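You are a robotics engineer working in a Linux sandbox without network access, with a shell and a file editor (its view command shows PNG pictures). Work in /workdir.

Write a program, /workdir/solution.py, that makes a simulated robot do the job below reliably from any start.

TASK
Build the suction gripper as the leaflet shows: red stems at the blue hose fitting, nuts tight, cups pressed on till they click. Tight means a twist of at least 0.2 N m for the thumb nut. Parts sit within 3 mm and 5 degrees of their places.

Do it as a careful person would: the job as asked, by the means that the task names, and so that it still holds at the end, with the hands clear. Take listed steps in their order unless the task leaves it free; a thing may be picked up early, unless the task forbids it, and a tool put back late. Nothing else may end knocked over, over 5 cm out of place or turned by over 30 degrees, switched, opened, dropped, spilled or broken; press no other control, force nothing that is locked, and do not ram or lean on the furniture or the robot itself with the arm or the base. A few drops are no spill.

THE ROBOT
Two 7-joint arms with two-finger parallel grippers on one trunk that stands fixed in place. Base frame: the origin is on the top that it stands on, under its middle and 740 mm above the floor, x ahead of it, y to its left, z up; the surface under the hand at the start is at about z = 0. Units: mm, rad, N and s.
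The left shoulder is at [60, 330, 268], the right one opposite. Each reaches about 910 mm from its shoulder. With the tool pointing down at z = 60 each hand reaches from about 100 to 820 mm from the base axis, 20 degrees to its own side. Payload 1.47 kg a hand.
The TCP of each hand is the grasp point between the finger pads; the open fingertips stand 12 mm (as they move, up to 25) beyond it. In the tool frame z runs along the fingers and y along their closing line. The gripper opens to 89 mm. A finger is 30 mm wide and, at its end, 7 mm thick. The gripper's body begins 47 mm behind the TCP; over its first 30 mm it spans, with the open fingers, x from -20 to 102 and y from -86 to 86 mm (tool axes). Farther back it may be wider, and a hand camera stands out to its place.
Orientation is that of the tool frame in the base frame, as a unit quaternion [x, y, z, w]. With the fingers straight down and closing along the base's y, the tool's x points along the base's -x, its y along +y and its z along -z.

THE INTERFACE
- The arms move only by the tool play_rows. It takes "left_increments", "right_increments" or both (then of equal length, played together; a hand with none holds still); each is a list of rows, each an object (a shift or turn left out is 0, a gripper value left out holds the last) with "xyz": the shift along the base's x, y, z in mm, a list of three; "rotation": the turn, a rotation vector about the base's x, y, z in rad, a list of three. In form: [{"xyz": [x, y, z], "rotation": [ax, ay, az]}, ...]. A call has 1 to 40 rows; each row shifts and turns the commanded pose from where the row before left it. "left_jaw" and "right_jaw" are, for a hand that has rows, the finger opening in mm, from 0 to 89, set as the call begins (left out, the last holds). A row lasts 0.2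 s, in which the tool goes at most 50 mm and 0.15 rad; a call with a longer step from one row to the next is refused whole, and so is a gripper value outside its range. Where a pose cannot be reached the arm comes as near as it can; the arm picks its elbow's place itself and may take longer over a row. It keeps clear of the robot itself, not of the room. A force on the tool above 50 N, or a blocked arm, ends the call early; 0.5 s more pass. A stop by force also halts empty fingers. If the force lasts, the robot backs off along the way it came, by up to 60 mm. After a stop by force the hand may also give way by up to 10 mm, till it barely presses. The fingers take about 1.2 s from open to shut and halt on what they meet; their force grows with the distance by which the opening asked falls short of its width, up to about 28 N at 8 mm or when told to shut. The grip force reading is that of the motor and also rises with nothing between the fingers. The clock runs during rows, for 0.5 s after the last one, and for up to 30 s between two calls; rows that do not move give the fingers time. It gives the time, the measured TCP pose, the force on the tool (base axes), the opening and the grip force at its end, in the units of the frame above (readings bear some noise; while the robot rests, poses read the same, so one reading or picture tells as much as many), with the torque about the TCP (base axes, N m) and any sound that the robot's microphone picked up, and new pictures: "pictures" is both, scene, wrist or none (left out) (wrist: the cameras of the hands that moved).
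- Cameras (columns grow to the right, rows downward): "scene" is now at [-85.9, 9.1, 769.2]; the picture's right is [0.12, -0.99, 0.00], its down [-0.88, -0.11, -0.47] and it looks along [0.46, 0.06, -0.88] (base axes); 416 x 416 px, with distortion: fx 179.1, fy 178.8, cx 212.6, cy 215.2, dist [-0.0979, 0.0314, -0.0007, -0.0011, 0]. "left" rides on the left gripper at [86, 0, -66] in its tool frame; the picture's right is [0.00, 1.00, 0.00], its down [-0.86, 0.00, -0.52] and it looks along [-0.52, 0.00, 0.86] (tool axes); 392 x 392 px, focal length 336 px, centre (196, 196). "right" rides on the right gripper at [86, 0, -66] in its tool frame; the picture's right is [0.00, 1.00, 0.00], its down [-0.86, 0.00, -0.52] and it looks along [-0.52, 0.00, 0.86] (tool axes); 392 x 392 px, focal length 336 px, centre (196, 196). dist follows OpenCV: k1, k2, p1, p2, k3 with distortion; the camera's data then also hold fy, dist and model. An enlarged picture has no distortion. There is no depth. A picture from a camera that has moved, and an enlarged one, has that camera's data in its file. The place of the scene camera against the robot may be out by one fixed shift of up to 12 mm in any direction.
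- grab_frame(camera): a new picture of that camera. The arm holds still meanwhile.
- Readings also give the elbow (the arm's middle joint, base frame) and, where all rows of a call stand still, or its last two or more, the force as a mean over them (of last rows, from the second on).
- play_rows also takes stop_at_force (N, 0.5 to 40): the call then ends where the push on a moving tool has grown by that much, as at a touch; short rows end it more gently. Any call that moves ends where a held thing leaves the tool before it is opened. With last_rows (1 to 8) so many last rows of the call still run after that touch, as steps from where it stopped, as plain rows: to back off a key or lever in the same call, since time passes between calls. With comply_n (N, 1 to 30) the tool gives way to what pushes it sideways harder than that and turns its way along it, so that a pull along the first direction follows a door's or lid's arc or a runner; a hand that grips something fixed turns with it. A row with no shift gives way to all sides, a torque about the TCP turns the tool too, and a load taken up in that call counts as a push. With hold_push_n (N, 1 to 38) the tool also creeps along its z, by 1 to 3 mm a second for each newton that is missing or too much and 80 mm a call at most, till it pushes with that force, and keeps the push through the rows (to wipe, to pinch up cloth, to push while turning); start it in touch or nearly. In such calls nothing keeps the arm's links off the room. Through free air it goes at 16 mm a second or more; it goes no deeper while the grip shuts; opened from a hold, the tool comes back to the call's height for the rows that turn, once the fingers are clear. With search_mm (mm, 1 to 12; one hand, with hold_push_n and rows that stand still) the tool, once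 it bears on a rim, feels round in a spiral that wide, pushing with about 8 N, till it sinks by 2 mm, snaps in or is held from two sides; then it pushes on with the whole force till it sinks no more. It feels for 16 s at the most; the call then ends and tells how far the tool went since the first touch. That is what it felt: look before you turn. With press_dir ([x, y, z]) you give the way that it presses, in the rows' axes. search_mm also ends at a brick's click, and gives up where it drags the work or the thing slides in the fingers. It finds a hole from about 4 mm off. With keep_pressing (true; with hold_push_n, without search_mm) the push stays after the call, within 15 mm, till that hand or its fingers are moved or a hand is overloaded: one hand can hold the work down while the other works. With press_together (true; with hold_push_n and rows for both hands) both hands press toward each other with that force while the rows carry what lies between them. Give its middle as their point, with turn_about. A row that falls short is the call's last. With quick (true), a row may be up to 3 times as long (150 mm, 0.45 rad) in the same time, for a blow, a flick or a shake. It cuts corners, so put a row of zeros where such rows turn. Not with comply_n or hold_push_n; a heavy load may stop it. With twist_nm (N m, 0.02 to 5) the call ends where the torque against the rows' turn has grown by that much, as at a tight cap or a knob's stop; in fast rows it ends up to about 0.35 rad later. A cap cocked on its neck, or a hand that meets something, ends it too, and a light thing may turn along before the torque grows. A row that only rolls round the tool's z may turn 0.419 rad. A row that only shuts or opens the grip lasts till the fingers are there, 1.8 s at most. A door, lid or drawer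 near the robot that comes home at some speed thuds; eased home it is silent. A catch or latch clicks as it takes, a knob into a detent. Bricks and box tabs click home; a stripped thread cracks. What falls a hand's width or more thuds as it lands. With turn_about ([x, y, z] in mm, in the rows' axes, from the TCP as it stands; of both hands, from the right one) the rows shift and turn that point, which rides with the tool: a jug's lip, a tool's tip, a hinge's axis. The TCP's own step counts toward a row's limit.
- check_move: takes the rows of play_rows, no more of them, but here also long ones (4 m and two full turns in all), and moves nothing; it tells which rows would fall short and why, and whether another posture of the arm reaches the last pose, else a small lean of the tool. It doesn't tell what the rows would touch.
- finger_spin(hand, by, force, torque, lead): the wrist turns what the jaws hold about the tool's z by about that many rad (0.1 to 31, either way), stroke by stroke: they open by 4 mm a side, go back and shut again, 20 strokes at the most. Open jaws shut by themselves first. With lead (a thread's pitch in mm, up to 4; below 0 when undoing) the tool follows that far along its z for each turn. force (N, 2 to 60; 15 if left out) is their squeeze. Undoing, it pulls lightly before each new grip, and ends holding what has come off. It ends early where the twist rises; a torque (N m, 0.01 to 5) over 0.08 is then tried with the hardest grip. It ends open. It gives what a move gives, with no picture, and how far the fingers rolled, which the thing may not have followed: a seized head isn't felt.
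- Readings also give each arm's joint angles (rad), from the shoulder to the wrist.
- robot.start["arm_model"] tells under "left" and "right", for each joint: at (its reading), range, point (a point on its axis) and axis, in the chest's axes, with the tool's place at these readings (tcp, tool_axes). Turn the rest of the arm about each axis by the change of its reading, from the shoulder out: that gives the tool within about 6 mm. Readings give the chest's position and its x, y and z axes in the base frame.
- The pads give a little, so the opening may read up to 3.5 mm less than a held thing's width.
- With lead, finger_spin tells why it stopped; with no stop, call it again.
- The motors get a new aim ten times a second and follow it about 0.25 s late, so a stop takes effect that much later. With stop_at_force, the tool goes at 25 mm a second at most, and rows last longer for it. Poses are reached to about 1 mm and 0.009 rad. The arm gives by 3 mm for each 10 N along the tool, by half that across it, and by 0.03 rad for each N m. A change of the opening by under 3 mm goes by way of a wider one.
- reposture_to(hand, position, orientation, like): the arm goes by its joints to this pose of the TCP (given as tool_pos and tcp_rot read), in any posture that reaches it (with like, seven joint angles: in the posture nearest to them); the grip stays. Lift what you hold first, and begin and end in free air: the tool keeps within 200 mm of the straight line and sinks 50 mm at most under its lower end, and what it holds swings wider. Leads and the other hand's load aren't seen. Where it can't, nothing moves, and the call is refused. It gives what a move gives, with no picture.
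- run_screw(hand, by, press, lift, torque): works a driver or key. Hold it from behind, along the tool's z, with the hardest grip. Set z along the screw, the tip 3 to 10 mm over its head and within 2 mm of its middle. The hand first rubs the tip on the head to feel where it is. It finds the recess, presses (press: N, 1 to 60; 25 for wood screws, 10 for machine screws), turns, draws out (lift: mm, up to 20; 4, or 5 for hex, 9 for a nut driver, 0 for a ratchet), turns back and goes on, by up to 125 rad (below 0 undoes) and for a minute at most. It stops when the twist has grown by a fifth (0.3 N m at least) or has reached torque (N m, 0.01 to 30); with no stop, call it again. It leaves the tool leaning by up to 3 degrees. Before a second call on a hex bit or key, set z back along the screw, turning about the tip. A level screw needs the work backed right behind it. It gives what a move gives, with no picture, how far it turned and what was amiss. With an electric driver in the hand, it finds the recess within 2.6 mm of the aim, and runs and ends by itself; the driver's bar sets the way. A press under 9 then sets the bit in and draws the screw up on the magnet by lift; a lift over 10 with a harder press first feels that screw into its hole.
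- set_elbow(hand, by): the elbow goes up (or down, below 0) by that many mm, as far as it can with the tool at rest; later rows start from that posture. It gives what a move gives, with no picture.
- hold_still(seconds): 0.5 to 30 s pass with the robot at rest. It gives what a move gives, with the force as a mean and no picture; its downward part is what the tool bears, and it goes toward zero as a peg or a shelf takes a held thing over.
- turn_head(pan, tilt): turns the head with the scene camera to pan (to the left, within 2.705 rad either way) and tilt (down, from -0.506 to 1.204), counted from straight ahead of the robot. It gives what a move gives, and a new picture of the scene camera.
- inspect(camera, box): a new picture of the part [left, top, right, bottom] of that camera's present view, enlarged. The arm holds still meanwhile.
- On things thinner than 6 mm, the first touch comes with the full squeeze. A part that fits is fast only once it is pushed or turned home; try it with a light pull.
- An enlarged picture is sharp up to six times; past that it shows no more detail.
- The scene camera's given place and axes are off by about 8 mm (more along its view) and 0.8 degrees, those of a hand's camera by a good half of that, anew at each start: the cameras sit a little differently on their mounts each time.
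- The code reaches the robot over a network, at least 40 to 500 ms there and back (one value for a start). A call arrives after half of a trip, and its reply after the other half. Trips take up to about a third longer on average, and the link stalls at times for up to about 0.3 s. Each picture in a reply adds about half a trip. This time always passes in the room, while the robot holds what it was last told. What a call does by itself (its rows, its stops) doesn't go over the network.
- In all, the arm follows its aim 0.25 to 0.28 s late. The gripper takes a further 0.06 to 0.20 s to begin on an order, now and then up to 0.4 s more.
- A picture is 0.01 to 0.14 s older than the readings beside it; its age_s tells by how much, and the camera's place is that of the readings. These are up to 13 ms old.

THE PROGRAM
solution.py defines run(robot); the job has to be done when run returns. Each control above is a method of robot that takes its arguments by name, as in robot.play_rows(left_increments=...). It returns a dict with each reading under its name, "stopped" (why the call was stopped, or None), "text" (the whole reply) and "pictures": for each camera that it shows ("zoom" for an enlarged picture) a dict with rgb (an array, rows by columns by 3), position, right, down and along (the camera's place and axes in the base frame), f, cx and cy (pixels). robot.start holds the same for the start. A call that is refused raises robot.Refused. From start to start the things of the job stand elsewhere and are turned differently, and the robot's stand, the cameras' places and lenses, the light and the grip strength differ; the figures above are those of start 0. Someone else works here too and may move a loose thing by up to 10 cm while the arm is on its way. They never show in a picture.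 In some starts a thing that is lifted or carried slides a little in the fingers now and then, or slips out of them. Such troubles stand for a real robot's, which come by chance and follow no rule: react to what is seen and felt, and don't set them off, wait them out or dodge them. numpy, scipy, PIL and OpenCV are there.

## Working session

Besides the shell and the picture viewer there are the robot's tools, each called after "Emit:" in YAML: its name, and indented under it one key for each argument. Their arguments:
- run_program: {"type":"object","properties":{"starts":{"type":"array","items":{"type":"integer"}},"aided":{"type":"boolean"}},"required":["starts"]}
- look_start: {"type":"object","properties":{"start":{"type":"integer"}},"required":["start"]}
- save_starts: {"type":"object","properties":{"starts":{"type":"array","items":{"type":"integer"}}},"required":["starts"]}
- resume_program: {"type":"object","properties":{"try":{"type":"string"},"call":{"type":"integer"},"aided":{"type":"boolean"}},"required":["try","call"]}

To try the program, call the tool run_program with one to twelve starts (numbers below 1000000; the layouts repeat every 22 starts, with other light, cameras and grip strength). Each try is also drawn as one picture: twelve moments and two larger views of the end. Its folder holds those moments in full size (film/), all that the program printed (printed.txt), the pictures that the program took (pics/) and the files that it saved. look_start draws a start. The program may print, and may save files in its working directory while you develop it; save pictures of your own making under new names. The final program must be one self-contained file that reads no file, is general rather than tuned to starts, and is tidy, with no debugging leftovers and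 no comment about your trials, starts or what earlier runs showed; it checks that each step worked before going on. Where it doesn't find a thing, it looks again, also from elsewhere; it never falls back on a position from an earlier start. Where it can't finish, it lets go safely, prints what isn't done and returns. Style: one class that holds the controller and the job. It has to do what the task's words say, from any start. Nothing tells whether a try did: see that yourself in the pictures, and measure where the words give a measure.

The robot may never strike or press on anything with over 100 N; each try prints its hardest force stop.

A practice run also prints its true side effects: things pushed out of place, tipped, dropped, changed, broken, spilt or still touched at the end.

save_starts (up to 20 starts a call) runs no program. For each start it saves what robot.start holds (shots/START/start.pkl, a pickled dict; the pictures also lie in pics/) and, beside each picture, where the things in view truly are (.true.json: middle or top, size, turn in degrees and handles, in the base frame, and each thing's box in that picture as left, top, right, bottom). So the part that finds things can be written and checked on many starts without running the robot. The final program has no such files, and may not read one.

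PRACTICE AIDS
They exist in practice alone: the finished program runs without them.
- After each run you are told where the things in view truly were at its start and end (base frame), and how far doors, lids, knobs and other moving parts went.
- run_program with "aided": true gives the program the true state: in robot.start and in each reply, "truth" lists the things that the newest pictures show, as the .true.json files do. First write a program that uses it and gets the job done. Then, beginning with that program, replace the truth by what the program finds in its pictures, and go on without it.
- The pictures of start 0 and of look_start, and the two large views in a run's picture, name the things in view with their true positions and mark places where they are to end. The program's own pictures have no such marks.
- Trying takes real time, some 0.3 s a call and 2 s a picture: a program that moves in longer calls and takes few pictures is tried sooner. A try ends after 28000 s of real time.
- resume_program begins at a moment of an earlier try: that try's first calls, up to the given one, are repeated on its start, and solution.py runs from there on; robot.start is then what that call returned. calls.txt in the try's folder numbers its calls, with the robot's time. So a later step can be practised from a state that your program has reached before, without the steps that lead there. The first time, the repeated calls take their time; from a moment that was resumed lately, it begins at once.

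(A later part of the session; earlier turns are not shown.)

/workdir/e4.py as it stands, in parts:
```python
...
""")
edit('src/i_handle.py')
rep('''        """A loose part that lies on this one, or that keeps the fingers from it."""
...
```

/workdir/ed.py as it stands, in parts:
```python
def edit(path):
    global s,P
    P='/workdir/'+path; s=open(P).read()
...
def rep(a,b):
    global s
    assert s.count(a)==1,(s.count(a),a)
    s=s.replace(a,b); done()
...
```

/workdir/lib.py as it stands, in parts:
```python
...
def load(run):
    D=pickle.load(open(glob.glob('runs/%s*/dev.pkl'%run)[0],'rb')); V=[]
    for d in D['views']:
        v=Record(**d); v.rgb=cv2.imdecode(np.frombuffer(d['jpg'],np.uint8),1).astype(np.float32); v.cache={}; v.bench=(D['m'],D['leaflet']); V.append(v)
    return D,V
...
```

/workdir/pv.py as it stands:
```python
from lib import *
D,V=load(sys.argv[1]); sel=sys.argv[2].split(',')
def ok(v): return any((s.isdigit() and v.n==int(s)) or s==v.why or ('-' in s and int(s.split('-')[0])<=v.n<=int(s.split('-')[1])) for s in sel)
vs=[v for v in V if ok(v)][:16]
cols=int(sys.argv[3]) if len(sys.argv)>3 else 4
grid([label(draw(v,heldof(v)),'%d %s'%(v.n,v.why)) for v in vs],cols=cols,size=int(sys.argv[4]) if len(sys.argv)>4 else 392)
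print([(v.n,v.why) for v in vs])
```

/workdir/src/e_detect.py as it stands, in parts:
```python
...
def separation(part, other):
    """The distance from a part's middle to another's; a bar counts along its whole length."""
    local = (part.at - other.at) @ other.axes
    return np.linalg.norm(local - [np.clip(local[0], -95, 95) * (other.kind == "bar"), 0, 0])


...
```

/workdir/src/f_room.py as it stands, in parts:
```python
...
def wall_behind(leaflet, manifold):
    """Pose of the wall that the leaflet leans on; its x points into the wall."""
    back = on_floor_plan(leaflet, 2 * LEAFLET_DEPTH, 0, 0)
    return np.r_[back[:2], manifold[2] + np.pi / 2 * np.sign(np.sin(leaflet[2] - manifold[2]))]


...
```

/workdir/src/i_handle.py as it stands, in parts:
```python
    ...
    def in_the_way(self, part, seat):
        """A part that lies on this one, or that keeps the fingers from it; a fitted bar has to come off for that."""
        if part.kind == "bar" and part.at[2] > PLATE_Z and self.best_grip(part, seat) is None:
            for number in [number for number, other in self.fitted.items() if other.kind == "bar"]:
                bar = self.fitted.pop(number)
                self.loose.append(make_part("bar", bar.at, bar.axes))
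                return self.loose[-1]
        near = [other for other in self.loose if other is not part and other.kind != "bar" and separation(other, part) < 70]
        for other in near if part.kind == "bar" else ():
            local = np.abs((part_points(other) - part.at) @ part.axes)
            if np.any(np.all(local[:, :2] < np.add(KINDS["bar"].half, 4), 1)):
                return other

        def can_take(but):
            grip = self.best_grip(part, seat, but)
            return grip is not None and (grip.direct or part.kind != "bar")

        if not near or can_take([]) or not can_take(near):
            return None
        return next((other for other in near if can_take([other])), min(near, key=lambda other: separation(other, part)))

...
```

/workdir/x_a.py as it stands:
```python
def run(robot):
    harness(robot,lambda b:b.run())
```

```bash
cd /workdir && cut -c1-220 runs/026*/log.txt | head -70
```

```text
 509  816.7  track_down bar [332.6 189.9 131.8] T0 s0.00
 516  828.4   search ('bar', array([332.6, 189.9,  20. ]), 9)
 522  837.5   search -> ['bar [305.2 195.1  53. ] T0 s0.67']
 522  837.5  track_down -> bar [305.2 195.1  53. ] T0 s0.67 true-err [0.2 0.1 0. ] T180
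 522  837.5  install 9 bar [331.9 190.2  67. ] T0 s0.00 real 30
 530  866.1   examine -> True left bar [305.  194.5  53.7] T0 s0.62 true-err [ 0.  -0.5  0.7] T180
 543  907.1   examine -> True right bar [271.5 190.2  67.2] T0 s0.83 true-err [ 0.5 -0.8  0.2] T0
 555  945.4   examine -> True left grey stem [279.4  95.2   9.9] T105 s0.58 true-err [  7.4 -59.8 -63.1] T0
 562  971.9   examine -> True left bar [305.5 194.7  53.6] T0 s0.60 true-err [ 0.5 -0.3  0.6] T180
 576 1026.7   examine -> True right bar [271.1 190.2  66.8] T0 s0.77 true-err [ 0.1 -0.8 -0.2] T0
 594 1071.6   examine -> False left grey stem [279.4  95.2   9.9] T105 s0.58 true-err [  7.4 -59.8 -63.1] T0
 600 1096.8   examine -> True left bar [305.5 194.7  53.5] T0 s0.63 true-err [ 0.5 -0.3  0.5] T180
 617 1158.2   examine -> True right bar [271.2 190.2  67.3] T0 s0.77 true-err [ 0.2 -0.8  0.3] T0
 624 1175.0    check_held -> at [-0.43  0.03 22.3 ] axis [-0. -0. -1.] true-err [0.4 0.1 0.5] T0
 626 1179.2   take -> True direct True right pose [271.22 190.19  88.93   4.71   0.  ] jaw 41 cost 1.2 w 26.0
 629 1181.3    check_held -> at [-0.41 -0.1  22.24] axis [-0. -0. -1.] true-err [-0.1 -0.9 -0.6] T0
 632 1186.1   bring -> True [ 0.2  -0.26 54.16]
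 643 1203.5      > play_rows {'stop_at_force': 4} | stopped in row 11 (right hand): force | F [-0.3, -0.6, -0.8] M [-0.03, 0.01, 0.04] w 26.0 z 100.4
 644 1206.5      > play_rows {'stop_at_force': 6} | stopped in row 9 (right hand): force | F [-0.9, 1.2, -1.3] M [-0.03, 0.06, 0.1] w 26.0 z 89.5
 645 1208.2      > play_rows {'hold_push_n': 6} |  | F [-1.5, -4.1, 5.5] M [-0.02, 0.05, -0.01] w 26.0 z 89.4
 645 1208.2   put_in -> True [0.5  0.53 0.16]
 649 1213.7   confirm -> 9 True true-err [-1.1 -0.8  0. ] T0
 649 1213.7  install -> True
 649 1213.7  install 8 bar [271.9 190.1  67. ] T0 s0.00 real 496
 659 1235.3   examine -> False left bar [305.1 194.7  53. ] T0 s0.78 true-err [ 0.1 -0.3  0. ] T180
 659 1235.3   search ('bar', array([305.09, 194.69,  53.05]), None)
 666 1254.3   search -> ['bar [304.9 195.   53. ] T0 s0.66']
 672 1275.7   examine -> True left bar [304.8 195.   53.2] T0 s0.60 true-err [-0.2 -0.   0.2] T180
 678 1300.0   examine -> True left bar [333.3 191.   67.7] T0 s0.74 true-err [0.3 0.  0.7] T0
 685 1317.0    check_held -> at [ 0.77  0.06 21.79] axis [-0.01  0.   -1.  ] true-err [-0.1  0.5  0.7] T0
 687 1321.0   take -> True direct False left pose [333.3  191.01  89.35   4.71   0.  ] jaw 41 cost 8.2 w 26.0
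 687 1321.0   set_down left
 695 1330.3    check_held -> at [ 0.83  0.03 21.97] axis [-0.  0. -1.] true-err [ 1.6  0.4 -0.7] T0
 697 1335.3      > play_rows {'stop_at_force': 2} | stopped in row 7 (left hand): force | F [-0.2, 0.5, 1.3] M [-0.05, -0.44, 0.09] w 26.0 z 26.8
 700 1339.5   set_down -> bar [243.2   9.2   4.8] T0 s0.00 pitch 0.00
 711 1366.3   examine -> True right bar [305.2 194.6  52.8] T0 s0.78 true-err [ 0.2 -0.4 -0.2] T180
 725 1420.9   examine -> True left bar [305.6 194.7  53.1] T0 s0.64 true-err [ 0.6 -0.3  0.1] T180
 737 1449.8    check_held -> at [ 5.41 -0.1  21.63] axis [-0. -0. -1.] true-err [-0.5 -0.3  0.2] T180
 739 1453.8   take -> True direct True right pose [305.89 189.75  74.79   4.77   0.  ] jaw 41 cost 1.5 w 26.0
 742 1455.7    check_held -> at [ 5.41 -0.1  21.69] axis [ 0. -0. -1.] true-err [-0.8 -0.4  0.2] T180
 745 1460.4   bring -> True [ 0.37 -0.18 55.54]
 752 1475.5      > play_rows {'stop_at_force': 4} | stopped in row 19 (right hand): force | F [0.3, -0.6, -0.7] M [0.13, -0.03, -0.07] w 26.0 z 89.2
 753 1477.2      > play_rows {'hold_push_n': 6} |  | F [0.0, -1.0, 5.2] M [0.02, 0.0, -0.01] w 26.0 z 89.1
 753 1477.2   put_in -> True [-0.08  0.58  0.45]
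 757 1482.0   confirm -> 8 True true-err [-0.1 -0.9  0. ] T180
 757 1482.0  install -> True
 757 1482.0  review 
 765 1492.5   confirm -> 5 True true-err [-0.1  0.2 -0.5] T0
 766 1492.5   confirm -> 7 True true-err [-1.  -0.8 -0.5] T0
 767 1492.5   confirm -> 8 True true-err [-0.1 -0.9  0. ] T180
```

```bash
cd /workdir && cat > e5.py <<'E'
exec(open('ed.py').read())
edit('src/i_handle.py')
rep("""        near = [other for other in self.loose if other is not part and other.kind != "bar" and separation(other, part) < 70]
""","""        near = [other for other in self.loose if other is not part and other.kind != "bar"
                and separation(other, part) < 70 and other.at[2] > part.at[2] - 30]
""")
E
python e5.py; python build.py x_dev.py x_a.py
```

```text
2075 lines
```

Emit:
run_program:
  starts: [3,13,15,2]
  aided: true

```text
start 3: the program ran to its end; ended at 2136 s after 1233 calls; force stops 0; side effects: none; picture: runs/027_start3/film.png
truly, at the start (base frame, mm): long stem middle [95.0, -31.0, 34.0], turned -34.0 degrees; dust filter middle [705.0, 305.0, 9.0], turned 88.0 degrees; long stem middle [195.0, 18.0, 34.0], turned 33.0 degrees; dust filter middle [381.0, 454.0, 9.0], turned 126.0 degrees; short stem middle [141.0, -163.0, 25.0], turned -66.0 degrees; dust filter middle [391.0, 214.0, 9.0], turned 0.0 degrees; short stem middle [113.0, -119.0, 25.0], turned 0.0 degrees; clamp bar middle [488.0, 163.0, 5.0], turned -149.0 degrees; clamp bar middle [191.0, -216.0, 5.0], turned 29.0 degrees; thumb nut middle [168.0, 62.0, 9.0], turned -81.0 degrees; suction cup middle [559.0, 433.0, 13.0], turned -172.0 degrees; thumb nut middle [89.0, 184.0, 9.0], turned -173.0 degrees; suction cup middle [527.0, 191.0, 23.0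], turned 174.0 degrees; thumb nut middle [159.0, -34.0, 9.0], turned 113.0 degrees; suction cup middle [513.0, 309.0, 23.0], turned 76.0 degrees; thumb nut middle [20.0, -134.0, 9.0], turned -134.0 degrees
truly, at the end (base frame, mm): long stem middle [324.0, 137.0, 82.0], turned 12.0 degrees; long stem middle [281.0, 180.0, 82.0], turned 34.0 degrees; short stem middle [273.0, 86.0, 73.0], turned -51.0 degrees; short stem middle [231.0, 129.0, 73.0], turned 32.0 degrees; clamp bar middle [299.0, 112.0, 67.0], turned -135.0 degrees; clamp bar middle [256.0, 155.0, 67.0], turned 45.0 degrees; thumb nut middle [190.0, 88.0, 81.0], turned 161.0 degrees; suction cup middle [281.0, 180.0, 119.0], turned 114.0 degrees; thumb nut middle [365.0, 178.0, 81.0], turned -10.0 degrees; suction cup middle [231.0, 129.0, 101.0], turned 173.0 degrees; thumb nut middle [322.0, 221.0, 81.0], turned 62.0 degrees; suction cup middle [324.0, 137.0, 119.0], turned 46.0 degrees; thumb nut middle [232.0, 45.0, 81.0], turned 70.0 degrees; suction cup middle [273.0, 86.0, 101.0], turned -93.0 degrees; leaflet middle [542.0, -30.0, 133.0], turned -142.0 degrees; parts board middle [472.0, 341.0, 9.0], turned -135.0 degrees
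All parts of the suction gripper are fitted.
fitted 18 real 2425

start 13: the program ran to its end; ended at 1598 s after 996 calls; force stops 0; side effects: none; picture: runs/027_start13/film.png
truly, at the start (base frame, mm): long stem middle [426.0, -220.0, 34.0], turned 26.0 degrees; long stem middle [327.0, -177.0, 34.0], turned -120.0 degrees; short stem middle [349.0, -279.0, 25.0], turned -124.0 degrees; short stem middle [397.0, -395.0, 25.0], turned 24.0 degrees; clamp bar middle [493.0, 398.0, 5.0], turned 87.0 degrees; clamp bar middle [428.0, -50.0, 5.0], turned -92.0 degrees; thumb nut middle [219.0, -257.0, 9.0], turned 29.0 degrees; suction cup middle [315.0, 433.0, 13.0], turned -147.0 degrees; thumb nut middle [347.0, -331.0, 9.0], turned 151.0 degrees; suction cup middle [289.0, 278.0, 23.0], turned -1.0 degrees; thumb nut middle [154.0, -242.0, 9.0], turned -15.0 degrees; suction cup middle [417.0, 248.0, 13.0], turned -55.0 degrees; thumb nut middle [193.0, -321.0, 9.0], turned -115.0 degrees; suction cup middle [388.0, 180.0, 13.0], turned -25.0 degrees; parts board middle [278.0, 232.0, 9.0], turned -96.0 degrees; leaflet middle [597.0, -106.0, 133.0], turned -88.0 degrees
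truly, at the end (base frame, mm): long stem middle [272.0, 25.0, 82.0], turned -90.0 degrees; clamp bar middle [332.0, -9.0, 67.0], turned 90.0 degrees; clamp bar middle [272.0, -11.0, 67.0], turned -90.0 degrees; thumb nut middle [332.0, -104.0, 81.0], turned 148.0 degrees; suction cup middle [272.0, 25.0, 119.0], turned 142.0 degrees; thumb nut middle [332.0, 84.0, 81.0], turned 113.0 degrees; suction cup middle [332.0, 26.0, 119.0], turned -17.0 degrees; thumb nut middle [272.0, 84.0, 81.0], turned -70.0 degrees; suction cup middle [272.0, -47.0, 101.0], turned -99.0 degrees; thumb nut middle [272.0, -104.0, 81.0], turned -121.0 degrees; suction cup middle [332.0, -46.0, 101.0], turned -56.0 degrees; parts board middle [278.0, 232.0, 9.0], turned -96.0 degrees; leaflet middle [597.0, -106.0, 133.0], turned -88.0 degrees; steel parts dish middle [637.0, 440.0, 21.0], turned -90.0 degrees; torch middle [667.0, -450.0, 22.0], turned -104.0 degrees
All parts of the suction gripper are fitted.
fitted 18 real 1664

start 15: the program ran to its end; ended at 1715 s after 968 calls; force stops 0; side effects: none; picture: runs/027_start15/film.png
truly, at the start (base frame, mm): long stem middle [364.0, -77.0, 34.0], turned -105.0 degrees; dust filter middle [430.0, 338.0, 9.0], turned -35.0 degrees; long stem middle [444.0, 93.0, 34.0], turned -95.0 degrees; dust filter middle [494.0, 490.0, 9.0], turned 155.0 degrees; short stem middle [254.0, -81.0, 25.0], turned 34.0 degrees; dust filter middle [402.0, 442.0, 9.0], turned 67.0 degrees; short stem middle [333.0, -148.0, 25.0], turned 156.0 degrees; clamp bar middle [337.0, 491.0, 5.0], turned -88.0 degrees; clamp bar middle [428.0, -93.0, 5.0], turned -97.0 degrees; thumb nut middle [304.0, 65.0, 9.0], turned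 178.0 degrees; thumb nut middle [109.0, -103.0, 9.0], turned -113.0 degrees; thumb nut middle [181.0, -174.0, 9.0], turned -64.0 degrees; suction cup middle [343.0, 400.0, 23.0], turned -30.0 degrees; leaflet middle [607.0, 139.0, 133.0], turned -90.0 degrees; steel parts dish middle [637.0, 640.0, 21.0], turned -90.0 degrees
truly, at the end (base frame, mm): long stem middle [332.0, 226.0, 82.0], turned -75.0 degrees; long stem middle [272.0, 225.0, 82.0], turned -81.0 degrees; short stem middle [272.0, 154.0, 73.0], turned 48.0 degrees; short stem middle [332.0, 154.0, 73.0], turned -175.0 degrees; clamp bar middle [333.0, 190.0, 67.0], turned -90.0 degrees; clamp bar middle [272.0, 190.0, 67.0], turned 90.0 degrees; thumb nut middle [332.0, 96.0, 81.0], turned 68.0 degrees; suction cup middle [332.0, 154.0, 101.0], turned 102.0 degrees; thumb nut middle [272.0, 284.0, 81.0], turned 26.0 degrees; suction cup middle [332.0, 226.0, 119.0], turned -33.0 degrees; thumb nut middle [332.0, 284.0, 81.0], turned -149.0 degrees; suction cup middle [272.0, 154.0, 101.0], turned -175.0 degrees; thumb nut middle [272.0, 96.0, 81.0], turned -175.0 degrees; suction cup middle [272.0, 225.0, 119.0], turned -82.0 degrees; parts board middle [189.0, 518.0, 9.0], turned -113.0 degrees; torch middle [667.0, -250.0, 22.0], turned -104.0 degrees
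All parts of the suction gripper are fitted.
fitted 18 real 1687

start 2: the program ran to its end; ended at 1734 s after 923 calls; force stops 0; side effects: none; picture: runs/027_start2/film.png
truly, at the start (base frame, mm): dust filter middle [456.0, 413.0, 9.0], turned 113.0 degrees; long stem middle [449.0, -216.0, 34.0], turned -14.0 degrees; long stem middle [325.0, -87.0, 34.0], turned 121.0 degrees; dust filter middle [464.0, 287.0, 9.0], turned 178.0 degrees; short stem middle [422.0, -128.0, 25.0], turned -99.0 degrees; dust filter middle [414.0, 22.0, 9.0], turned 154.0 degrees; short stem middle [372.0, -330.0, 25.0], turned 40.0 degrees; clamp bar middle [394.0, 288.0, 5.0], turned -99.0 degrees; clamp bar middle [151.0, -166.0, 5.0], turned -72.0 degrees; thumb nut middle [259.0, -54.0, 9.0], turned 53.0 degrees; suction cup middle [314.0, 509.0, 13.0], turned 81.0 degrees; thumb nut middle [263.0, -153.0, 9.0], turned -100.0 degrees; suction cup middle [334.0, 300.0, 23.0], turned 69.0 degrees; thumb nut middle [256.0, -227.0, 9.0], turned -109.0 degrees; suction cup middle [415.0, 272.0, 13.0], turned 24.0 degrees; thumb nut middle [336.0, -207.0, 9.0], turned -82.0 degrees
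truly, at the end (base frame, mm): long stem middle [333.0, 127.0, 82.0], turned 32.0 degrees; long stem middle [272.0, 126.0, 82.0], turned 136.0 degrees; short stem middle [272.0, 54.0, 73.0], turned -70.0 degrees; short stem middle [333.0, 54.0, 73.0], turned 101.0 degrees; clamp bar middle [332.0, 90.0, 67.0], turned -90.0 degrees; clamp bar middle [273.0, 91.0, 67.0], turned -90.0 degrees; thumb nut middle [272.0, 184.0, 81.0], turned 43.0 degrees; suction cup middle [272.0, 126.0, 119.0], turned 5.0 degrees; thumb nut middle [332.0, 184.0, 81.0], turned -60.0 degrees; suction cup middle [333.0, 54.0, 101.0], turned 24.0 degrees; thumb nut middle [332.0, -4.0, 81.0], turned 169.0 degrees; suction cup middle [272.0, 54.0, 101.0], turned -37.0 degrees; thumb nut middle [272.0, -4.0, 81.0], turned -178.0 degrees; suction cup middle [333.0, 127.0, 119.0], turned 70.0 degrees; parts board middle [283.0, 320.0, 9.0], turned -99.0 degrees; track roller middle [228.0, -825.0, 28.0], turned 0.0 degrees
All parts of the suction gripper are fitted.
fitted 18 real 1727
```

```bash
cd /workdir; python stats.py 027
```

```text
027_start2 ['920', '1723.6'] All parts of the suction gripper are fitted. | fitted 18 real 1727 
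     search_mm@141 #1; search_mm@170 #2; examine!@254 #5
027_start3 ['1229', '2127.1'] All parts of the suction gripper are fitted. | fitted 18 real 2425 
     examine!@83 #0; search (@210 #3; search_mm@250 #3; search (@474 #9; examine!@538 #9; search (@538 #9; search_mm@719 #10; bring!@778 #11; install!@791 #11; slide@1033 #13 [-2.2  2.1 -0. ]; search_mm@1039 #13
027_start13 ['994', '1591.7'] All parts of the suction gripper are fitted. | fitted 18 real 1664 
     search_mm@219 #2; slide@457 #9 [0.2 2.2 0. ]; put_in!@469 #9; search_mm@486 #9; search_mm@808 #13; examine!@884 #15
027_start15 ['964', '1704.1'] All parts of the suction gripper are fitted. | fitted 18 real 1687 
     slide@474 #9 [-0.   2.8 -0. ]; examine!@818 #14
```

```bash
cd /workdir; for r in 027_start2:141 027_start2:170 027_start13:219 027_start13:808 027_start3:250 027_start3:719 027_start3:1039; do f=runs/${r%:*}/log.txt; n=${r#*:}; echo "== $r"; grep -B6 -A2 "^ *$n .*search_mm" $f | cut -c1-250; done
```

```text
== 027_start2:141
 130  201.9    check_held -> at [ 0.15  0.05 25.47] axis [ 0. -0. -1.] true-err [0.4 0.3 0.1] T0
 132  205.5   take -> True direct True left pose [413.49  22.1   34.22   2.09   0.  ] jaw 27 cost 0.9 w 12.0
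 135  209.4    check_held -> at [ 0.07  0.07 25.4 ] axis [ 0. -0. -1.] true-err [-0.1 -0.8 -0.2] T0
 138  214.5   bring -> True [ 0.12 -0.45  9.2 ]
 139  216.4      > play_rows {'stop_at_force': 4} | stopped in row 5 (left hand): force | F [-0.5, 0.1, 0.6] M [0.04, -0.01, -0.03] w 12.0 z 80.2
 140  217.9      > play_rows {'stop_at_force': 6} | stopped in row 3 (left hand): force | F [0.2, 0.3, 1.0] M [0.01, 0.04, -0.03] w 12.0 z 80.3
 141  220.5      > play_rows {'hold_push_n': 8, 'search_mm': 3} | the left tool went since the first touch: [-0.3, 0.5, -5.3] stopped in row 4 (left hand): it sank and bears again, or is held from two sides | F [0.2, 0.3, 0.2] M [-0.01, 0.01, -0.02] 
 141  220.5   put_in -> True [ 0.03  0.04 -0.4 ]
 145  224.5   confirm -> 1 True true-err [-0.  0.  0.] T0
== 027_start2:170
 158  250.0    check_held -> at [ 0.87  0.08 24.63] axis [ 0. -0. -1.] true-err [-0.   0.4 -0.1] T0
 160  253.6   take -> True direct True left pose [463.82 287.21  34.22   3.4    0.  ] jaw 27 cost 0.8 w 11.9
 163  258.5    check_held -> at [ 0.88  0.11 24.7 ] axis [ 0. -0. -1.] true-err [ 0.5 -0.6 -0.3] T0
 166  263.6   bring -> True [-0.63 -0.09  7.5 ]
 168  266.4      > play_rows {'stop_at_force': 4} | stopped in row 4 (left hand): force | F [0.0, 0.2, 0.4] M [0.02, 0.03, 0.0] w 11.9 z 79.6
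 169  267.9      > play_rows {'stop_at_force': 6} | stopped in row 3 (left hand): force | F [-1.6, -1.0, -0.8] M [0.05, 0.04, 0.0] w 11.9 z 79.3
 170  277.1      > play_rows {'hold_push_n': 8, 'search_mm': 3} | the left tool went since the first touch: [-0.4, 1.2, -0.8] stopped in row 4 (left hand): it sank and bears again, or is held from two sides | F [-0.1, -1.0, -0.3] M [0.02, 0.03, 0.03]
 170  277.1   put_in -> True [ 0.06  0.23 -0.87]
 174  281.5   confirm -> 2 True true-err [-0.1  0.1  0. ] T0
== 027_start13:219
 205  287.1    check_held -> at [-0.08  0.08 25.38] axis [-0. -0. -1.] true-err [ 0.5 -0.5 -0.2] T0
 207  290.0   take -> True direct True right pose [183.35  79.29  34.22   2.62   0.  ] jaw 27 cost 0.9 w 11.9
 210  293.6    check_held -> at [-0.03  0.11 25.47] axis [-0. -0. -1.] true-err [ 0.1 -0.2 -0.2] T0
 213  297.8   bring -> True [-0.92  0.08  8.33]
 217  302.1      > play_rows {'stop_at_force': 4} | stopped in row 5 (right hand): force | F [0.0, 0.5, -0.4] M [0.01, -0.01, -0.01] w 11.9 z 80.7
 218  303.3      > play_rows {'stop_at_force': 6} | stopped in row 3 (right hand): force | F [0.9, -1.1, 2.0] M [-0.02, 0.0, 0.01] w 11.9 z 80.8
 219  307.3      > play_rows {'hold_push_n': 8, 'search_mm': 3} | the right tool went since the first touch: [0.3, -0.8, -5.3] stopped in row 4 (right hand): it sank and bears again, or is held from two sides | F [1.3, 0.0, 0.4] M [-0.02, 0.0, -0.03]
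 219  307.3   put_in -> True [-0.37 -0.   -0.17]
 223  310.6   confirm -> 2 True true-err [0.  0.1 0. ] T0
== 027_start13:808
 794 1259.3    check_held -> at [ 0.39  0.08 23.97] axis [-0.01  0.   -1.  ] true-err [ 0.1  0.5 -0.2] T0
 796 1262.2   take -> True direct True right pose [ 421.77 -101.     31.16    2.36    0.  ] jaw 41 cost 0.9 w 25.9
 800 1268.5    check_held -> at [ 0.46  0.1  24.18] axis [-0.01  0.   -1.  ] true-err [-0.1 -0.   0.1] T1
 803 1272.7   bring -> True [-0.98  0.83 14.61]
 806 1276.2      > play_rows {'stop_at_force': 4} | stopped in row 6 (right hand): force | F [0.4, 0.4, 0.8] M [-0.01, 0.01, 0.01] w 25.9 z 115.3
 807 1277.7      > play_rows {'stop_at_force': 6} | stopped in row 4 (right hand): force | F [-0.5, 0.4, 1.1] M [-0.01, 0.04, -0.02] w 25.9 z 115.4
 808 1285.4      > play_rows {'hold_push_n': 8, 'search_mm': 3} | the right tool went since the first touch: [-1.1, 0.3, -4.4] stopped in row 4 (right hand): it sank and bears again, or is held from two sides | F [0.3, 0.1, 1.3] M [0.01, -0.04, 0.0] 
 808 1285.4   put_in -> True [-0.19 -0.22  5.82]
 809 1288.5      > play_rows {'hold_push_n': 4, 'twist_nm': 0.15} |  | F [-0.9, -1.1, 4.3] M [-0.03, 0.0, 0.06] w 25.9 z 110.8
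== 027_start3:250
 234  344.1    check_held -> at [-0.73 -0.06 25.71] axis [ 0.  0. -1.] true-err [ 0.2  0.3 -0. ] T0
 236  347.1   take -> True direct True left pose [705.51 305.38  34.22   4.97   0.  ] jaw 27 cost 1.4 w 12.0
 239  353.4    check_held -> at [-0.75 -0.09 25.71] axis [ 0.  0. -1.] true-err [-0.4 -0.3 -0.1] T0
 242  357.6   bring -> True [0.23 1.14 9.29]
 248  363.9      > play_rows {'stop_at_force': 4} | stopped in row 5 (left hand): force | F [-1.2, 0.3, 0.3] M [-0.02, -0.01, -0.01] w 12.0 z 81.4
 249  365.5      > play_rows {'stop_at_force': 6} | stopped in row 4 (left hand): force | F [-0.3, -1.4, 0.4] M [-0.02, 0.02, 0.02] w 12.0 z 80.9
 250  367.9      > play_rows {'hold_push_n': 8, 'search_mm': 3} | the left tool went since the first touch: [-0.6, 0.1, -5.9] stopped in row 4 (left hand): it sank and bears again, or is held from two sides | F [0.1, 0.0, 0.2] M [0.02, -0.01, 0.0] w 
 250  367.9   put_in -> True [-0.13 -0.22 -1.21]
 254  371.4   confirm -> 3 True true-err [0.1 0.4 0. ] T0
== 027_start3:719
 701 1119.3    check_held -> at [-0.46 -0.15 22.59] axis [-0. -0. -1.] true-err [ 0.3 -0.9 -0.3] T0
 703 1122.3   take -> True direct True right pose [158.45 -35.1   31.16   4.71   0.  ] jaw 41 cost 0.7 w 25.5
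 708 1129.2    check_held -> at [-0.41 -0.22 22.79] axis [-0.01 -0.   -1.  ] true-err [-0.  -0.3 -0.6] T0
 711 1133.6   bring -> True [-0.84 -0.16 13.41]
 717 1139.7      > play_rows {'stop_at_force': 4} | stopped in row 4 (right hand): force | F [-0.3, 0.5, 0.8] M [0.01, 0.03, 0.02] w 25.5 z 114.2
 718 1141.4      > play_rows {'stop_at_force': 6} | stopped in row 5 (right hand): force | F [0.0, 0.3, -0.3] M [0.0, 0.03, 0.01] w 25.5 z 113.4
 719 1148.7      > play_rows {'hold_push_n': 8, 'search_mm': 3} | the right tool went since the first touch: [0.2, 0.4, -0.4] stopped in row 4 (right hand): it sank and bears again, or is held from two sides | F [0.8, -0.7, 0.5] M [-0.04, 0.01, -0.01
 719 1148.7   put_in -> True [0.23 0.2  5.32]
 720 1151.8      > play_rows {'hold_push_n': 4, 'twist_nm': 0.15} |  | F [-0.4, -2.4, 3.8] M [-0.03, 0.01, -0.01] w 25.2 z 108.7
== 027_start3:1039
1028 1778.7    check_held -> at [ 0.01 -0.07 22.21] axis [ 0. -0. -1.] true-err [ 0.3 -0.6 -0.1] T0
1030 1781.7   take -> True direct True right pose [ 255.5  -101.88   31.16    2.36    0.  ] jaw 41 cost 0.9 w 26.1
1033 1787.1    check_held -> at [-2.16 -0.18 24.31] axis [-0.01 -0.   -1.  ] true-err [-0.9 -1.1 -2.2] T0
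1036 1791.2   bring -> True [-0.19  0.19 12.51]
1037 1792.9      > play_rows {'stop_at_force': 4} | stopped in row 5 (right hand): force | F [0.5, -0.3, 0.8] M [0.02, 0.02, 0.0] w 26.1 z 115.4
1038 1794.4      > play_rows {'stop_at_force': 6} | stopped in row 4 (right hand): force | F [-0.6, -0.5, -0.2] M [0.02, 0.01, 0.01] w 26.1 z 115.4
1039 1799.4      > play_rows {'hold_push_n': 8, 'search_mm': 3} | the right tool went since the first touch: [-1.5, -3.3, -6.2] stopped in row 4 (right hand): it sank and bears again, or is held from two sides | F [0.3, 1.4, 0.7] M [-0.01, -0.03, 0.0
1039 1799.4   put_in -> True [-1.37 -1.81  3.48]
1040 1802.5      > play_rows {'hold_push_n': 4, 'twist_nm': 0.15} |  | F [-1.0, 3.6, 4.3] M [0.13, -0.03, 0.0] w 26.1 z 108.5
```

```bash
cd /workdir && sed -n '/install 9 /,/install 10 /p' runs/027_start13/log.txt | cut -c1-230; echo; sed -n '/install 9 /,/install 10 /p' runs/027_start15/log.txt | cut -c1-200 | tail -14; echo; sed -n '/install 11 /,/install 12 /p' runs/027_start3/log.txt | cut -c1-200 | head -24
```

```text
 437  600.0  install 9 bar [332.   -9.8  67. ] T0 s0.00 real 742
 444  610.3   examine -> True left bar [492.9 397.7   4.1] T0 s0.78 true-err [-0.1 -0.3 -0.9] T0
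 451  619.8    check_held -> at [ 0.22  0.07 22.53] axis [-0.  0. -1.] true-err [ 0.5  0.7 -0.5] T0
 453  622.8   take -> True direct True left pose [492.89 397.66  26.47   1.52   0.  ] jaw 41 cost 0.9 w 26.1
 457  628.4    check_held -> at [ 0.37  0.19 24.71] axis [-0.    0.01 -1.  ] true-err [-0.3  0.6 -0.1] T0
 460  632.0   bring -> True [-0.66  0.3  54.79]
 467  642.9      > play_rows {'stop_at_force': 4} | stopped in row 5 (left hand): force | F [-0.5, 0.9, 0.0] M [-0.05, 0.0, 0.0] w 26.1 z 112.3
 468  644.3      > play_rows {'stop_at_force': 6} | stopped in row 4 (left hand): force | F [0.6, 1.7, -1.6] M [0.05, -0.03, 0.03] w 26.1 z 111.8
 469  644.3    check_held -> at [ 0.41  0.27 24.58] axis [ 0.    0.01 -1.  ] true-err [-0.2  1.   0.2] T0
 469  644.3   put_in -> False [-0.14 -0.16 20.22]
 473  649.6    check_held -> at [ 0.48  0.23 24.62] axis [-0.    0.01 -1.  ] true-err [-0.5  0.3  0.2] T0
 476  653.7   bring -> True [-0.64  0.53 55.58]
 483  664.4      > play_rows {'stop_at_force': 4} | stopped in row 4 (left hand): force | F [0.0, 1.4, -0.7] M [-0.05, -0.01, 0.0] w 26.1 z 112.5
 484  666.0      > play_rows {'stop_at_force': 6} | stopped in row 4 (left hand): force | F [0.0, -0.2, -1.8] M [-0.02, -0.01, -0.02] w 26.1 z 110.9
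 485  667.4      > play_rows {'stop_at_force': 6} | stopped in row 4 (left hand): force | F [-0.2, 0.6, -0.8] M [-0.01, 0.0, 0.03] w 26.1 z 110.8
 486  685.9      > play_rows {'hold_push_n': 8, 'search_mm': 3} | the left tool went since the first touch: [-0.6, 0.1, -1.5] | F [-10.3, 0.4, 9.6] M [-0.17, 0.12, 1.05] w 26.7 z 90.2
 486  685.9   put_in -> True [-0.19  0.33 -1.42]
 490  690.6   confirm -> 9 True true-err [-0.  -0.8  0. ] T0
 490  690.6  install -> True
 490  690.6  review 
 499  706.9   confirm -> 8 True true-err [-0.   1.1  0. ] T0
 500  706.9   confirm -> 9 True true-err [-0.  -0.8  0. ] T0
 500  706.9  install 10 nut [271.8  84.1  81. ] T0 s0.00 real 870

 467  728.5    check_held -> at [-0.91 -0.15 22.18] axis [ 0.01  0.   -1.  ] true-err [ 0.3 -0.8 -0.7] T0
 469  731.9   take -> True direct True left pose [337.46 490.65  26.47   4.75   0.  ] jaw 41 cost 0.9 w 26.2
 474  738.5    check_held -> at [-0.94 -0.27 24.99] axis [ 0.  0. -1.] true-err [-0.2 -0.2 -0.7] T1
 477  743.0   bring -> True [ 0.79 -0.39 55.01]
 485  756.4      > play_rows {'stop_at_force': 4} | stopped in row 6 (left hand): force | F [-1.4, -2.5, -1.6] M [-0.08, 0.04, 0.05] w 26.2 z 111.5
 486  760.9      > play_rows {'stop_at_force': 6} | stopped in row 15 (left hand): force | F [-0.4, 0.0, 0.9] M [-0.14, -0.01, -0.02] w 26.2 z 92.3
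 487  762.7      > play_rows {'hold_push_n': 6} |  | F [-2.2, 1.0, 5.5] M [0.43, -0.01, 0.21] w 26.2 z 92.2
 487  762.7   put_in -> True [ 0.6  -0.22  0.21]
 491  767.8   confirm -> 9 True true-err [-1.   0.3  0. ] T0
 491  767.8  install -> True
 491  767.8  review 
 496  772.0   confirm -> 8 True true-err [-0.   0.2  0. ] T0
 497  772.0   confirm -> 9 True true-err [-1.   0.3  0. ] T0
 497  772.0  install 10 nut [271.9 284.2  81. ] T0 s0.00 real 897

 757 1252.6  install 11 nut [364.8 178.4  81. ] T0 s0.00 real 1405
 768 1271.9   examine -> True left nut [236.4 -35.4   9. ] T0 s0.94 true-err [0.4 0.6 0. ] T0
 775 1285.4    check_held -> at [ 0.13 -0.07 21.47] axis [-0.  0. -1.] true-err [ 0.1  0.5 -0.2] T0
 777 1288.4   take -> True direct True left pose [236.42 -35.4   31.16   1.57   0.  ] jaw 41 cost 0.8 w 25.6
 777 1288.4    travel failed left [364.76 178.41 128.47   2.62  -0.  ] strain 0.00
 777 1288.4    travel failed left [364.78 178.37 128.47   3.14  -0.  ] strain 0.00
 777 1288.4    travel failed left [364.75 178.46 128.47   2.1   -0.  ] strain 0.00
 777 1288.4    travel failed left [364.83 178.35 128.47   3.67  -0.  ] strain 0.00
 777 1288.4    travel failed left [364.78 178.51 128.47   1.57  -0.  ] strain 0.00
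 778 1288.4    check_held -> at [ 0.13 -0.12 21.47] axis [-0.  0. -1.] true-err [ 0.1 -0.  -0.1] T0
 778 1288.4   bring -> False [-129.76 -212.45  -33.07]
 779 1288.4   check_held -> at [ 0.13 -0.15 21.48] axis [-0.  0. -1.] true-err [ 0.1 -0.  -0.1] T0
 779 1288.4   set_down left
 779 1288.4    travel failed right [-53.6  156.92 350.     0.43   0.  ] strain 0.81
 779 1288.4    travel failed left [307.86 -27.35 171.43   1.57   0.  ] strain 0.00
 779 1288.4    travel failed right [-53.6  156.92 350.     0.43   0.  ] strain 0.81
 779 1288.4    travel failed left [293.16 -81.57 171.43   0.79   0.  ] strain 0.00
 779 1288.4    travel failed left [279.92  21.38 171.43   2.36   0.  ] strain 0.00
 779 1288.4    travel failed left [307.86 -78.43 166.54   1.57  -0.3 ] strain 0.00
 779 1288.4    travel failed right [-53.6  156.92 350.     0.43   0.  ] strain 0.81
 779 1288.4    travel failed left [326.06 -46.51 230.79   1.57   0.  ] strain 0.00
 779 1288.4    travel failed left [ 277.25 -109.24  166.54    1.05   -0.3 ] strain 0.19
 779 1288.4    travel failed right [-53.6  156.92 350.     0.43   0.  ] strain 0.81
 779 1288.4    travel failed left [308.97 -90.7  230.79   1.05   0.  ] strain 0.00
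```

View /workdir/runs/027_start3/film.png

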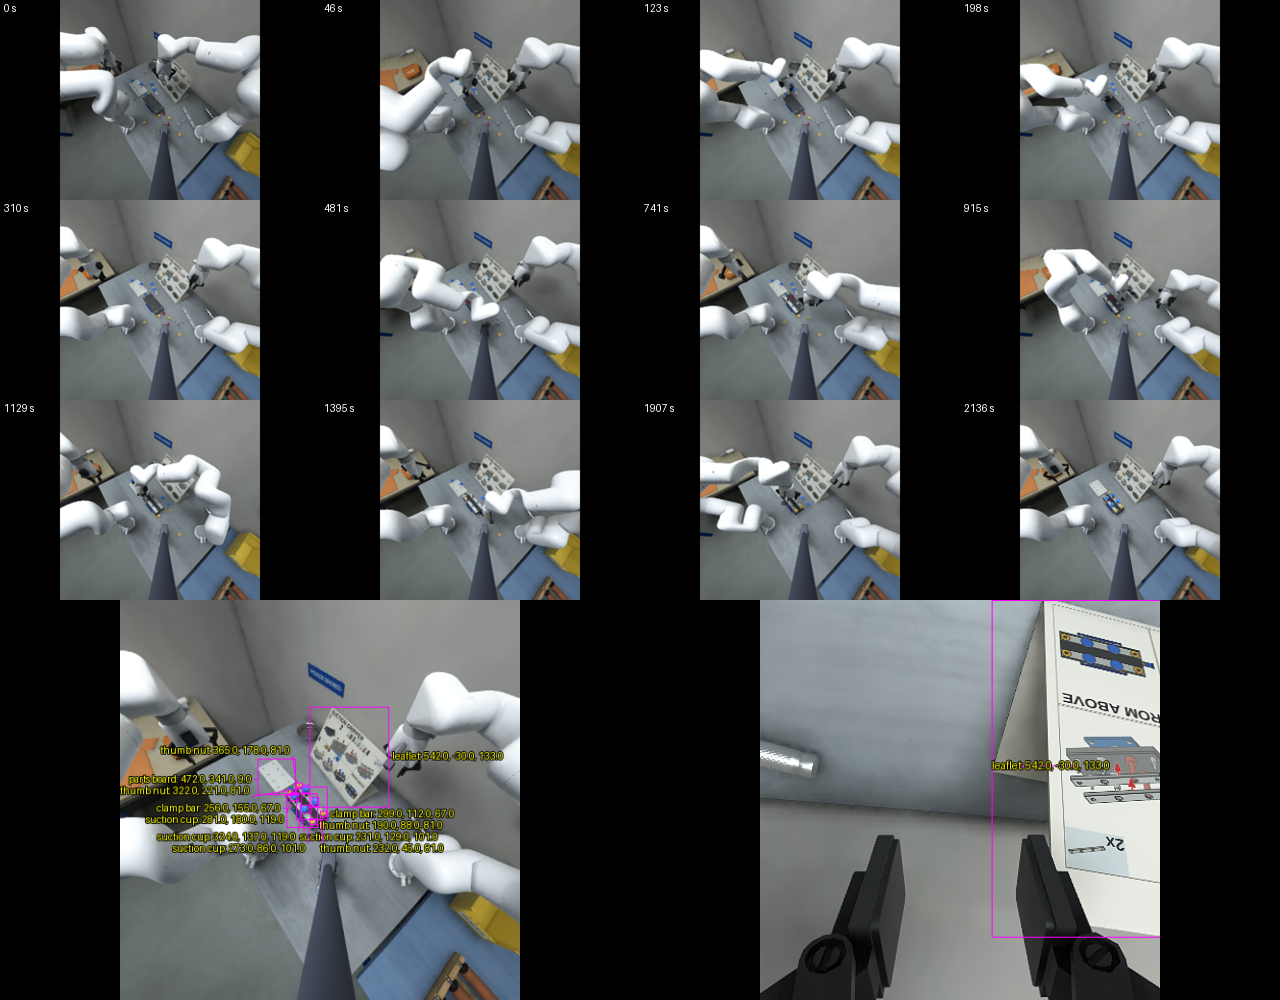

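```bash
cd /workdir && python pv.py 027_start3 1028,1033 2 392; sed -n '/install 11 /,/install 12 /p' runs/027_start3/log.txt | cut -c1-170 | sed -n '25,44p'; python - <<'E'
from lib import *
D=pickle.load(open('runs/027_start3/dev.pkl','rb'))
last=None
for j in D['joints']:
    if 750<=j[0]<=810: print(j[0],j[1],'L',np.array(j[2][0]).round(),np.array(j[2][1]).round(),'R',np.array(j[3][0]).round(),np.array(j[3][1]).round(),j[3][2][6])
print(D['m'],D['leaflet'],wall_behind(D['leaflet'],D['m']))
E
```

```text
[(1028, 'check_held'), (1033, 'check_held')]
 779 1288.4    travel failed right [-53.6  156.92 350.     0.43   0.  ] strain 0.81
 779 1288.4    travel failed left [318.77   0.3  230.79   2.09   0.  ] strain 0.00
 779 1288.4    travel failed left [475.23 201.04 171.43   2.62   0.  ] strain 0.00
 779 1288.4    travel failed right [-53.6  156.92 350.     0.43   0.  ] strain 0.81
 779 1288.4    travel failed left [514.84 161.2  171.43   1.83   0.  ] strain 0.00
 779 1288.4    travel failed left [419.06 201.21 171.43   3.4    0.  ] strain 0.00
 779 1288.4    travel failed right [-53.6  156.92 350.     0.43   0.  ] strain 0.81
 779 1288.4    travel failed left [519.47 175.5  166.54   2.62  -0.3 ] strain 0.00
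 779 1288.4    travel failed right [-53.6  156.92 350.     0.43   0.  ] strain 0.81
 779 1288.4    travel failed left [500.93 207.22 230.79   2.62   0.  ] strain 0.00
 779 1288.4    travel failed right [-53.6  156.92 350.     0.43   0.  ] strain 0.81
 779 1288.4    travel failed left [514.67 105.02 171.43   1.05   0.  ] strain 0.00
 779 1288.4    travel failed right [-53.6  156.92 350.     0.43   0.  ] strain 0.81
 779 1288.4    travel failed left [530.65 170.33 230.79   2.09   0.  ] strain 0.00
 779 1288.4    travel failed right [-53.6  156.92 350.     0.43   0.  ] strain 0.81
 779 1288.4    travel failed left [488.66 206.11 166.54   3.14  -0.3 ] strain 0.00
 786 1297.6    check_held -> at [ 0.13 -0.17 21.46] axis [-0.  0. -1.] true-err [ 0.  -0.3 -0.1] T0
 788 1302.1      > play_rows {'stop_at_force': 2} | stopped in row 7 (left hand): force | F [-0.3, 0.1, -0.8] M [0.02, 0.01, -0.01] w 25.6 z 30.5
 791 1305.8   set_down -> nut [172.6 -15.7   9. ] T0 s0.00 pitch 0.00
 791 1305.8  install -> False
750 play_rows L [280. 534. 319.] [-47. 262. 536.] R [324. 220. 101.] [ 205. -166.  471.] -1.56
751 play_rows L [280. 534. 319.] [-47. 262. 536.] R [324. 220. 101.] [ 205. -166.  471.] -1.559
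752 play_rows L [280. 534. 319.] [-47. 262. 536.] R [324. 220. 101.] [ 205. -166.  471.] -1.559
753 play_rows L [280. 534. 319.] [-47. 262. 536.] R [324. 220. 101.] [ 205. -166.  471.] -1.552
754 play_rows L [280. 534. 319.] [-47. 262. 536.] R [324. 220. 101.] [ 205. -166.  471.] -1.552
755 play_rows L [280. 534. 319.] [-47. 262. 536.] R [325. 221. 114.] [ 206. -170.  474.] -1.559
756 play_rows L [280. 534. 319.] [-47. 262. 536.] R [325. 220. 148.] [ 195. -175.  480.] -1.574
759 play_rows L [280. 534. 319.] [-47. 262. 536.] R [475. -47. 354.] [ 129. -290.  556.] -1.747
761 play_rows L [271. 366. 260.] [-138.  248.  476.] R [475. -47. 354.] [ 132. -292.  556.] -1.747
762 play_rows L [264. 248. 212.] [-159.  282.  459.] R [475. -47. 354.] [ 132. -292.  556.] -1.747
763 set_elbow L [264. 248. 212.] [-150.  334.  473.] R [475. -47. 354.] [ 132. -292.  556.] -1.747
764 play_rows L [244. -42.  99.] [ 99. 278. 558.] R [475. -47. 354.] [ 128. -291.  553.] -1.747
767 play_rows L [237. -45. 102.] [ 94. 283. 560.] R [475. -47. 354.] [ 132. -292.  555.] -1.747
770 play_rows L [236. -36.  63.] [131. 275. 554.] R [475. -47. 354.] [ 132. -292.  555.] -1.747
772 play_rows L [238. -35.  41.] [150. 270. 544.] R [475. -47. 354.] [ 132. -292.  555.] -1.747
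773 play_rows L [235. -36.  30.] [161. 265. 538.] R [475. -47. 354.] [ 132. -292.  555.] -1.747
774 play_rows L [235. -35.  30.] [161. 265. 538.] R [475. -47. 354.] [ 132. -292.  555.] -1.747
776 play_rows L [236. -34.  37.] [157. 268. 541.] R [475. -47. 354.] [ 132. -292.  555.] -1.747
777 play_rows L [235. -34.  69.] [119. 277. 555.] R [475. -47. 354.] [ 132. -292.  555.] -1.747
781 play_rows L [240. -44. 173.] [ 28. 292. 560.] R [475. -47. 354.] [ 132. -292.  555.] -1.747
782 set_elbow L [240. -44. 173.] [ 28. 292. 560.] R [475. -47. 354.] [ 132. -292.  555.] -1.747
785 play_rows L [170. -14.  61.] [ 49. 279. 560.] R [475. -47. 354.] [ 132. -292.  555.] -1.747
787 play_rows L [172. -15.  37.] [117. 279. 555.] R [475. -47. 354.] [ 132. -292.  555.] -1.747
788 play_rows L [173. -16.  30.] [128. 275. 553.] R [475. -47. 354.] [ 132. -292.  555.] -1.747
789 play_rows L [173. -16.  30.] [128. 275. 553.] R [475. -47. 354.] [ 132. -292.  555.] -1.747
790 play_rows L [172. -16.  42.] [105. 280. 557.] R [475. -47. 354.] [ 132. -292.  555.] -1.747
791 play_rows L [171. -16.  90.] [  2. 290. 557.] R [475. -47. 354.] [ 132. -292.  555.] -1.747
793 play_rows L [247.  87. 233.] [-95. 340. 523.] R [475. -47. 354.] [ 132. -292.  555.] -1.747
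794 set_elbow L [247.  87. 233.] [-52. 387. 539.] R [475. -47. 354.] [ 132. -292.  555.] -1.747
799 play_rows L [247.  87. 233.] [-52. 387. 539.] R [ 330. -197.  322.] [ -68. -343.  538.] -1.902
801 play_rows L [159.  61. 102.] [ -4. 384. 553.] R [ 330. -197.  323.] [ -67. -339.  536.] -1.894
804 play_rows L [166.  53. 102.] [-14. 364. 553.] R [ 330. -197.  323.] [ -67. -339.  536.] -1.894
805 set_elbow L [166.  53. 102.] [ 19. 381. 560.] R [ 330. -197.  323.] [ -67. -339.  536.] -1.894
808 play_rows L [160.  42.  56.] [ 56. 297. 564.] R [ 330. -197.  323.] [ -68. -343.  537.] -1.894
810 play_rows L [160.  47.  40.] [ 65. 291. 564.] R [ 330. -197.  323.] [ -68. -343.  537.] -1.894
[277.23 133.06   0.79] [481.15  42.02  -0.9 ] [ 600.76 -109.45   -0.78]
```

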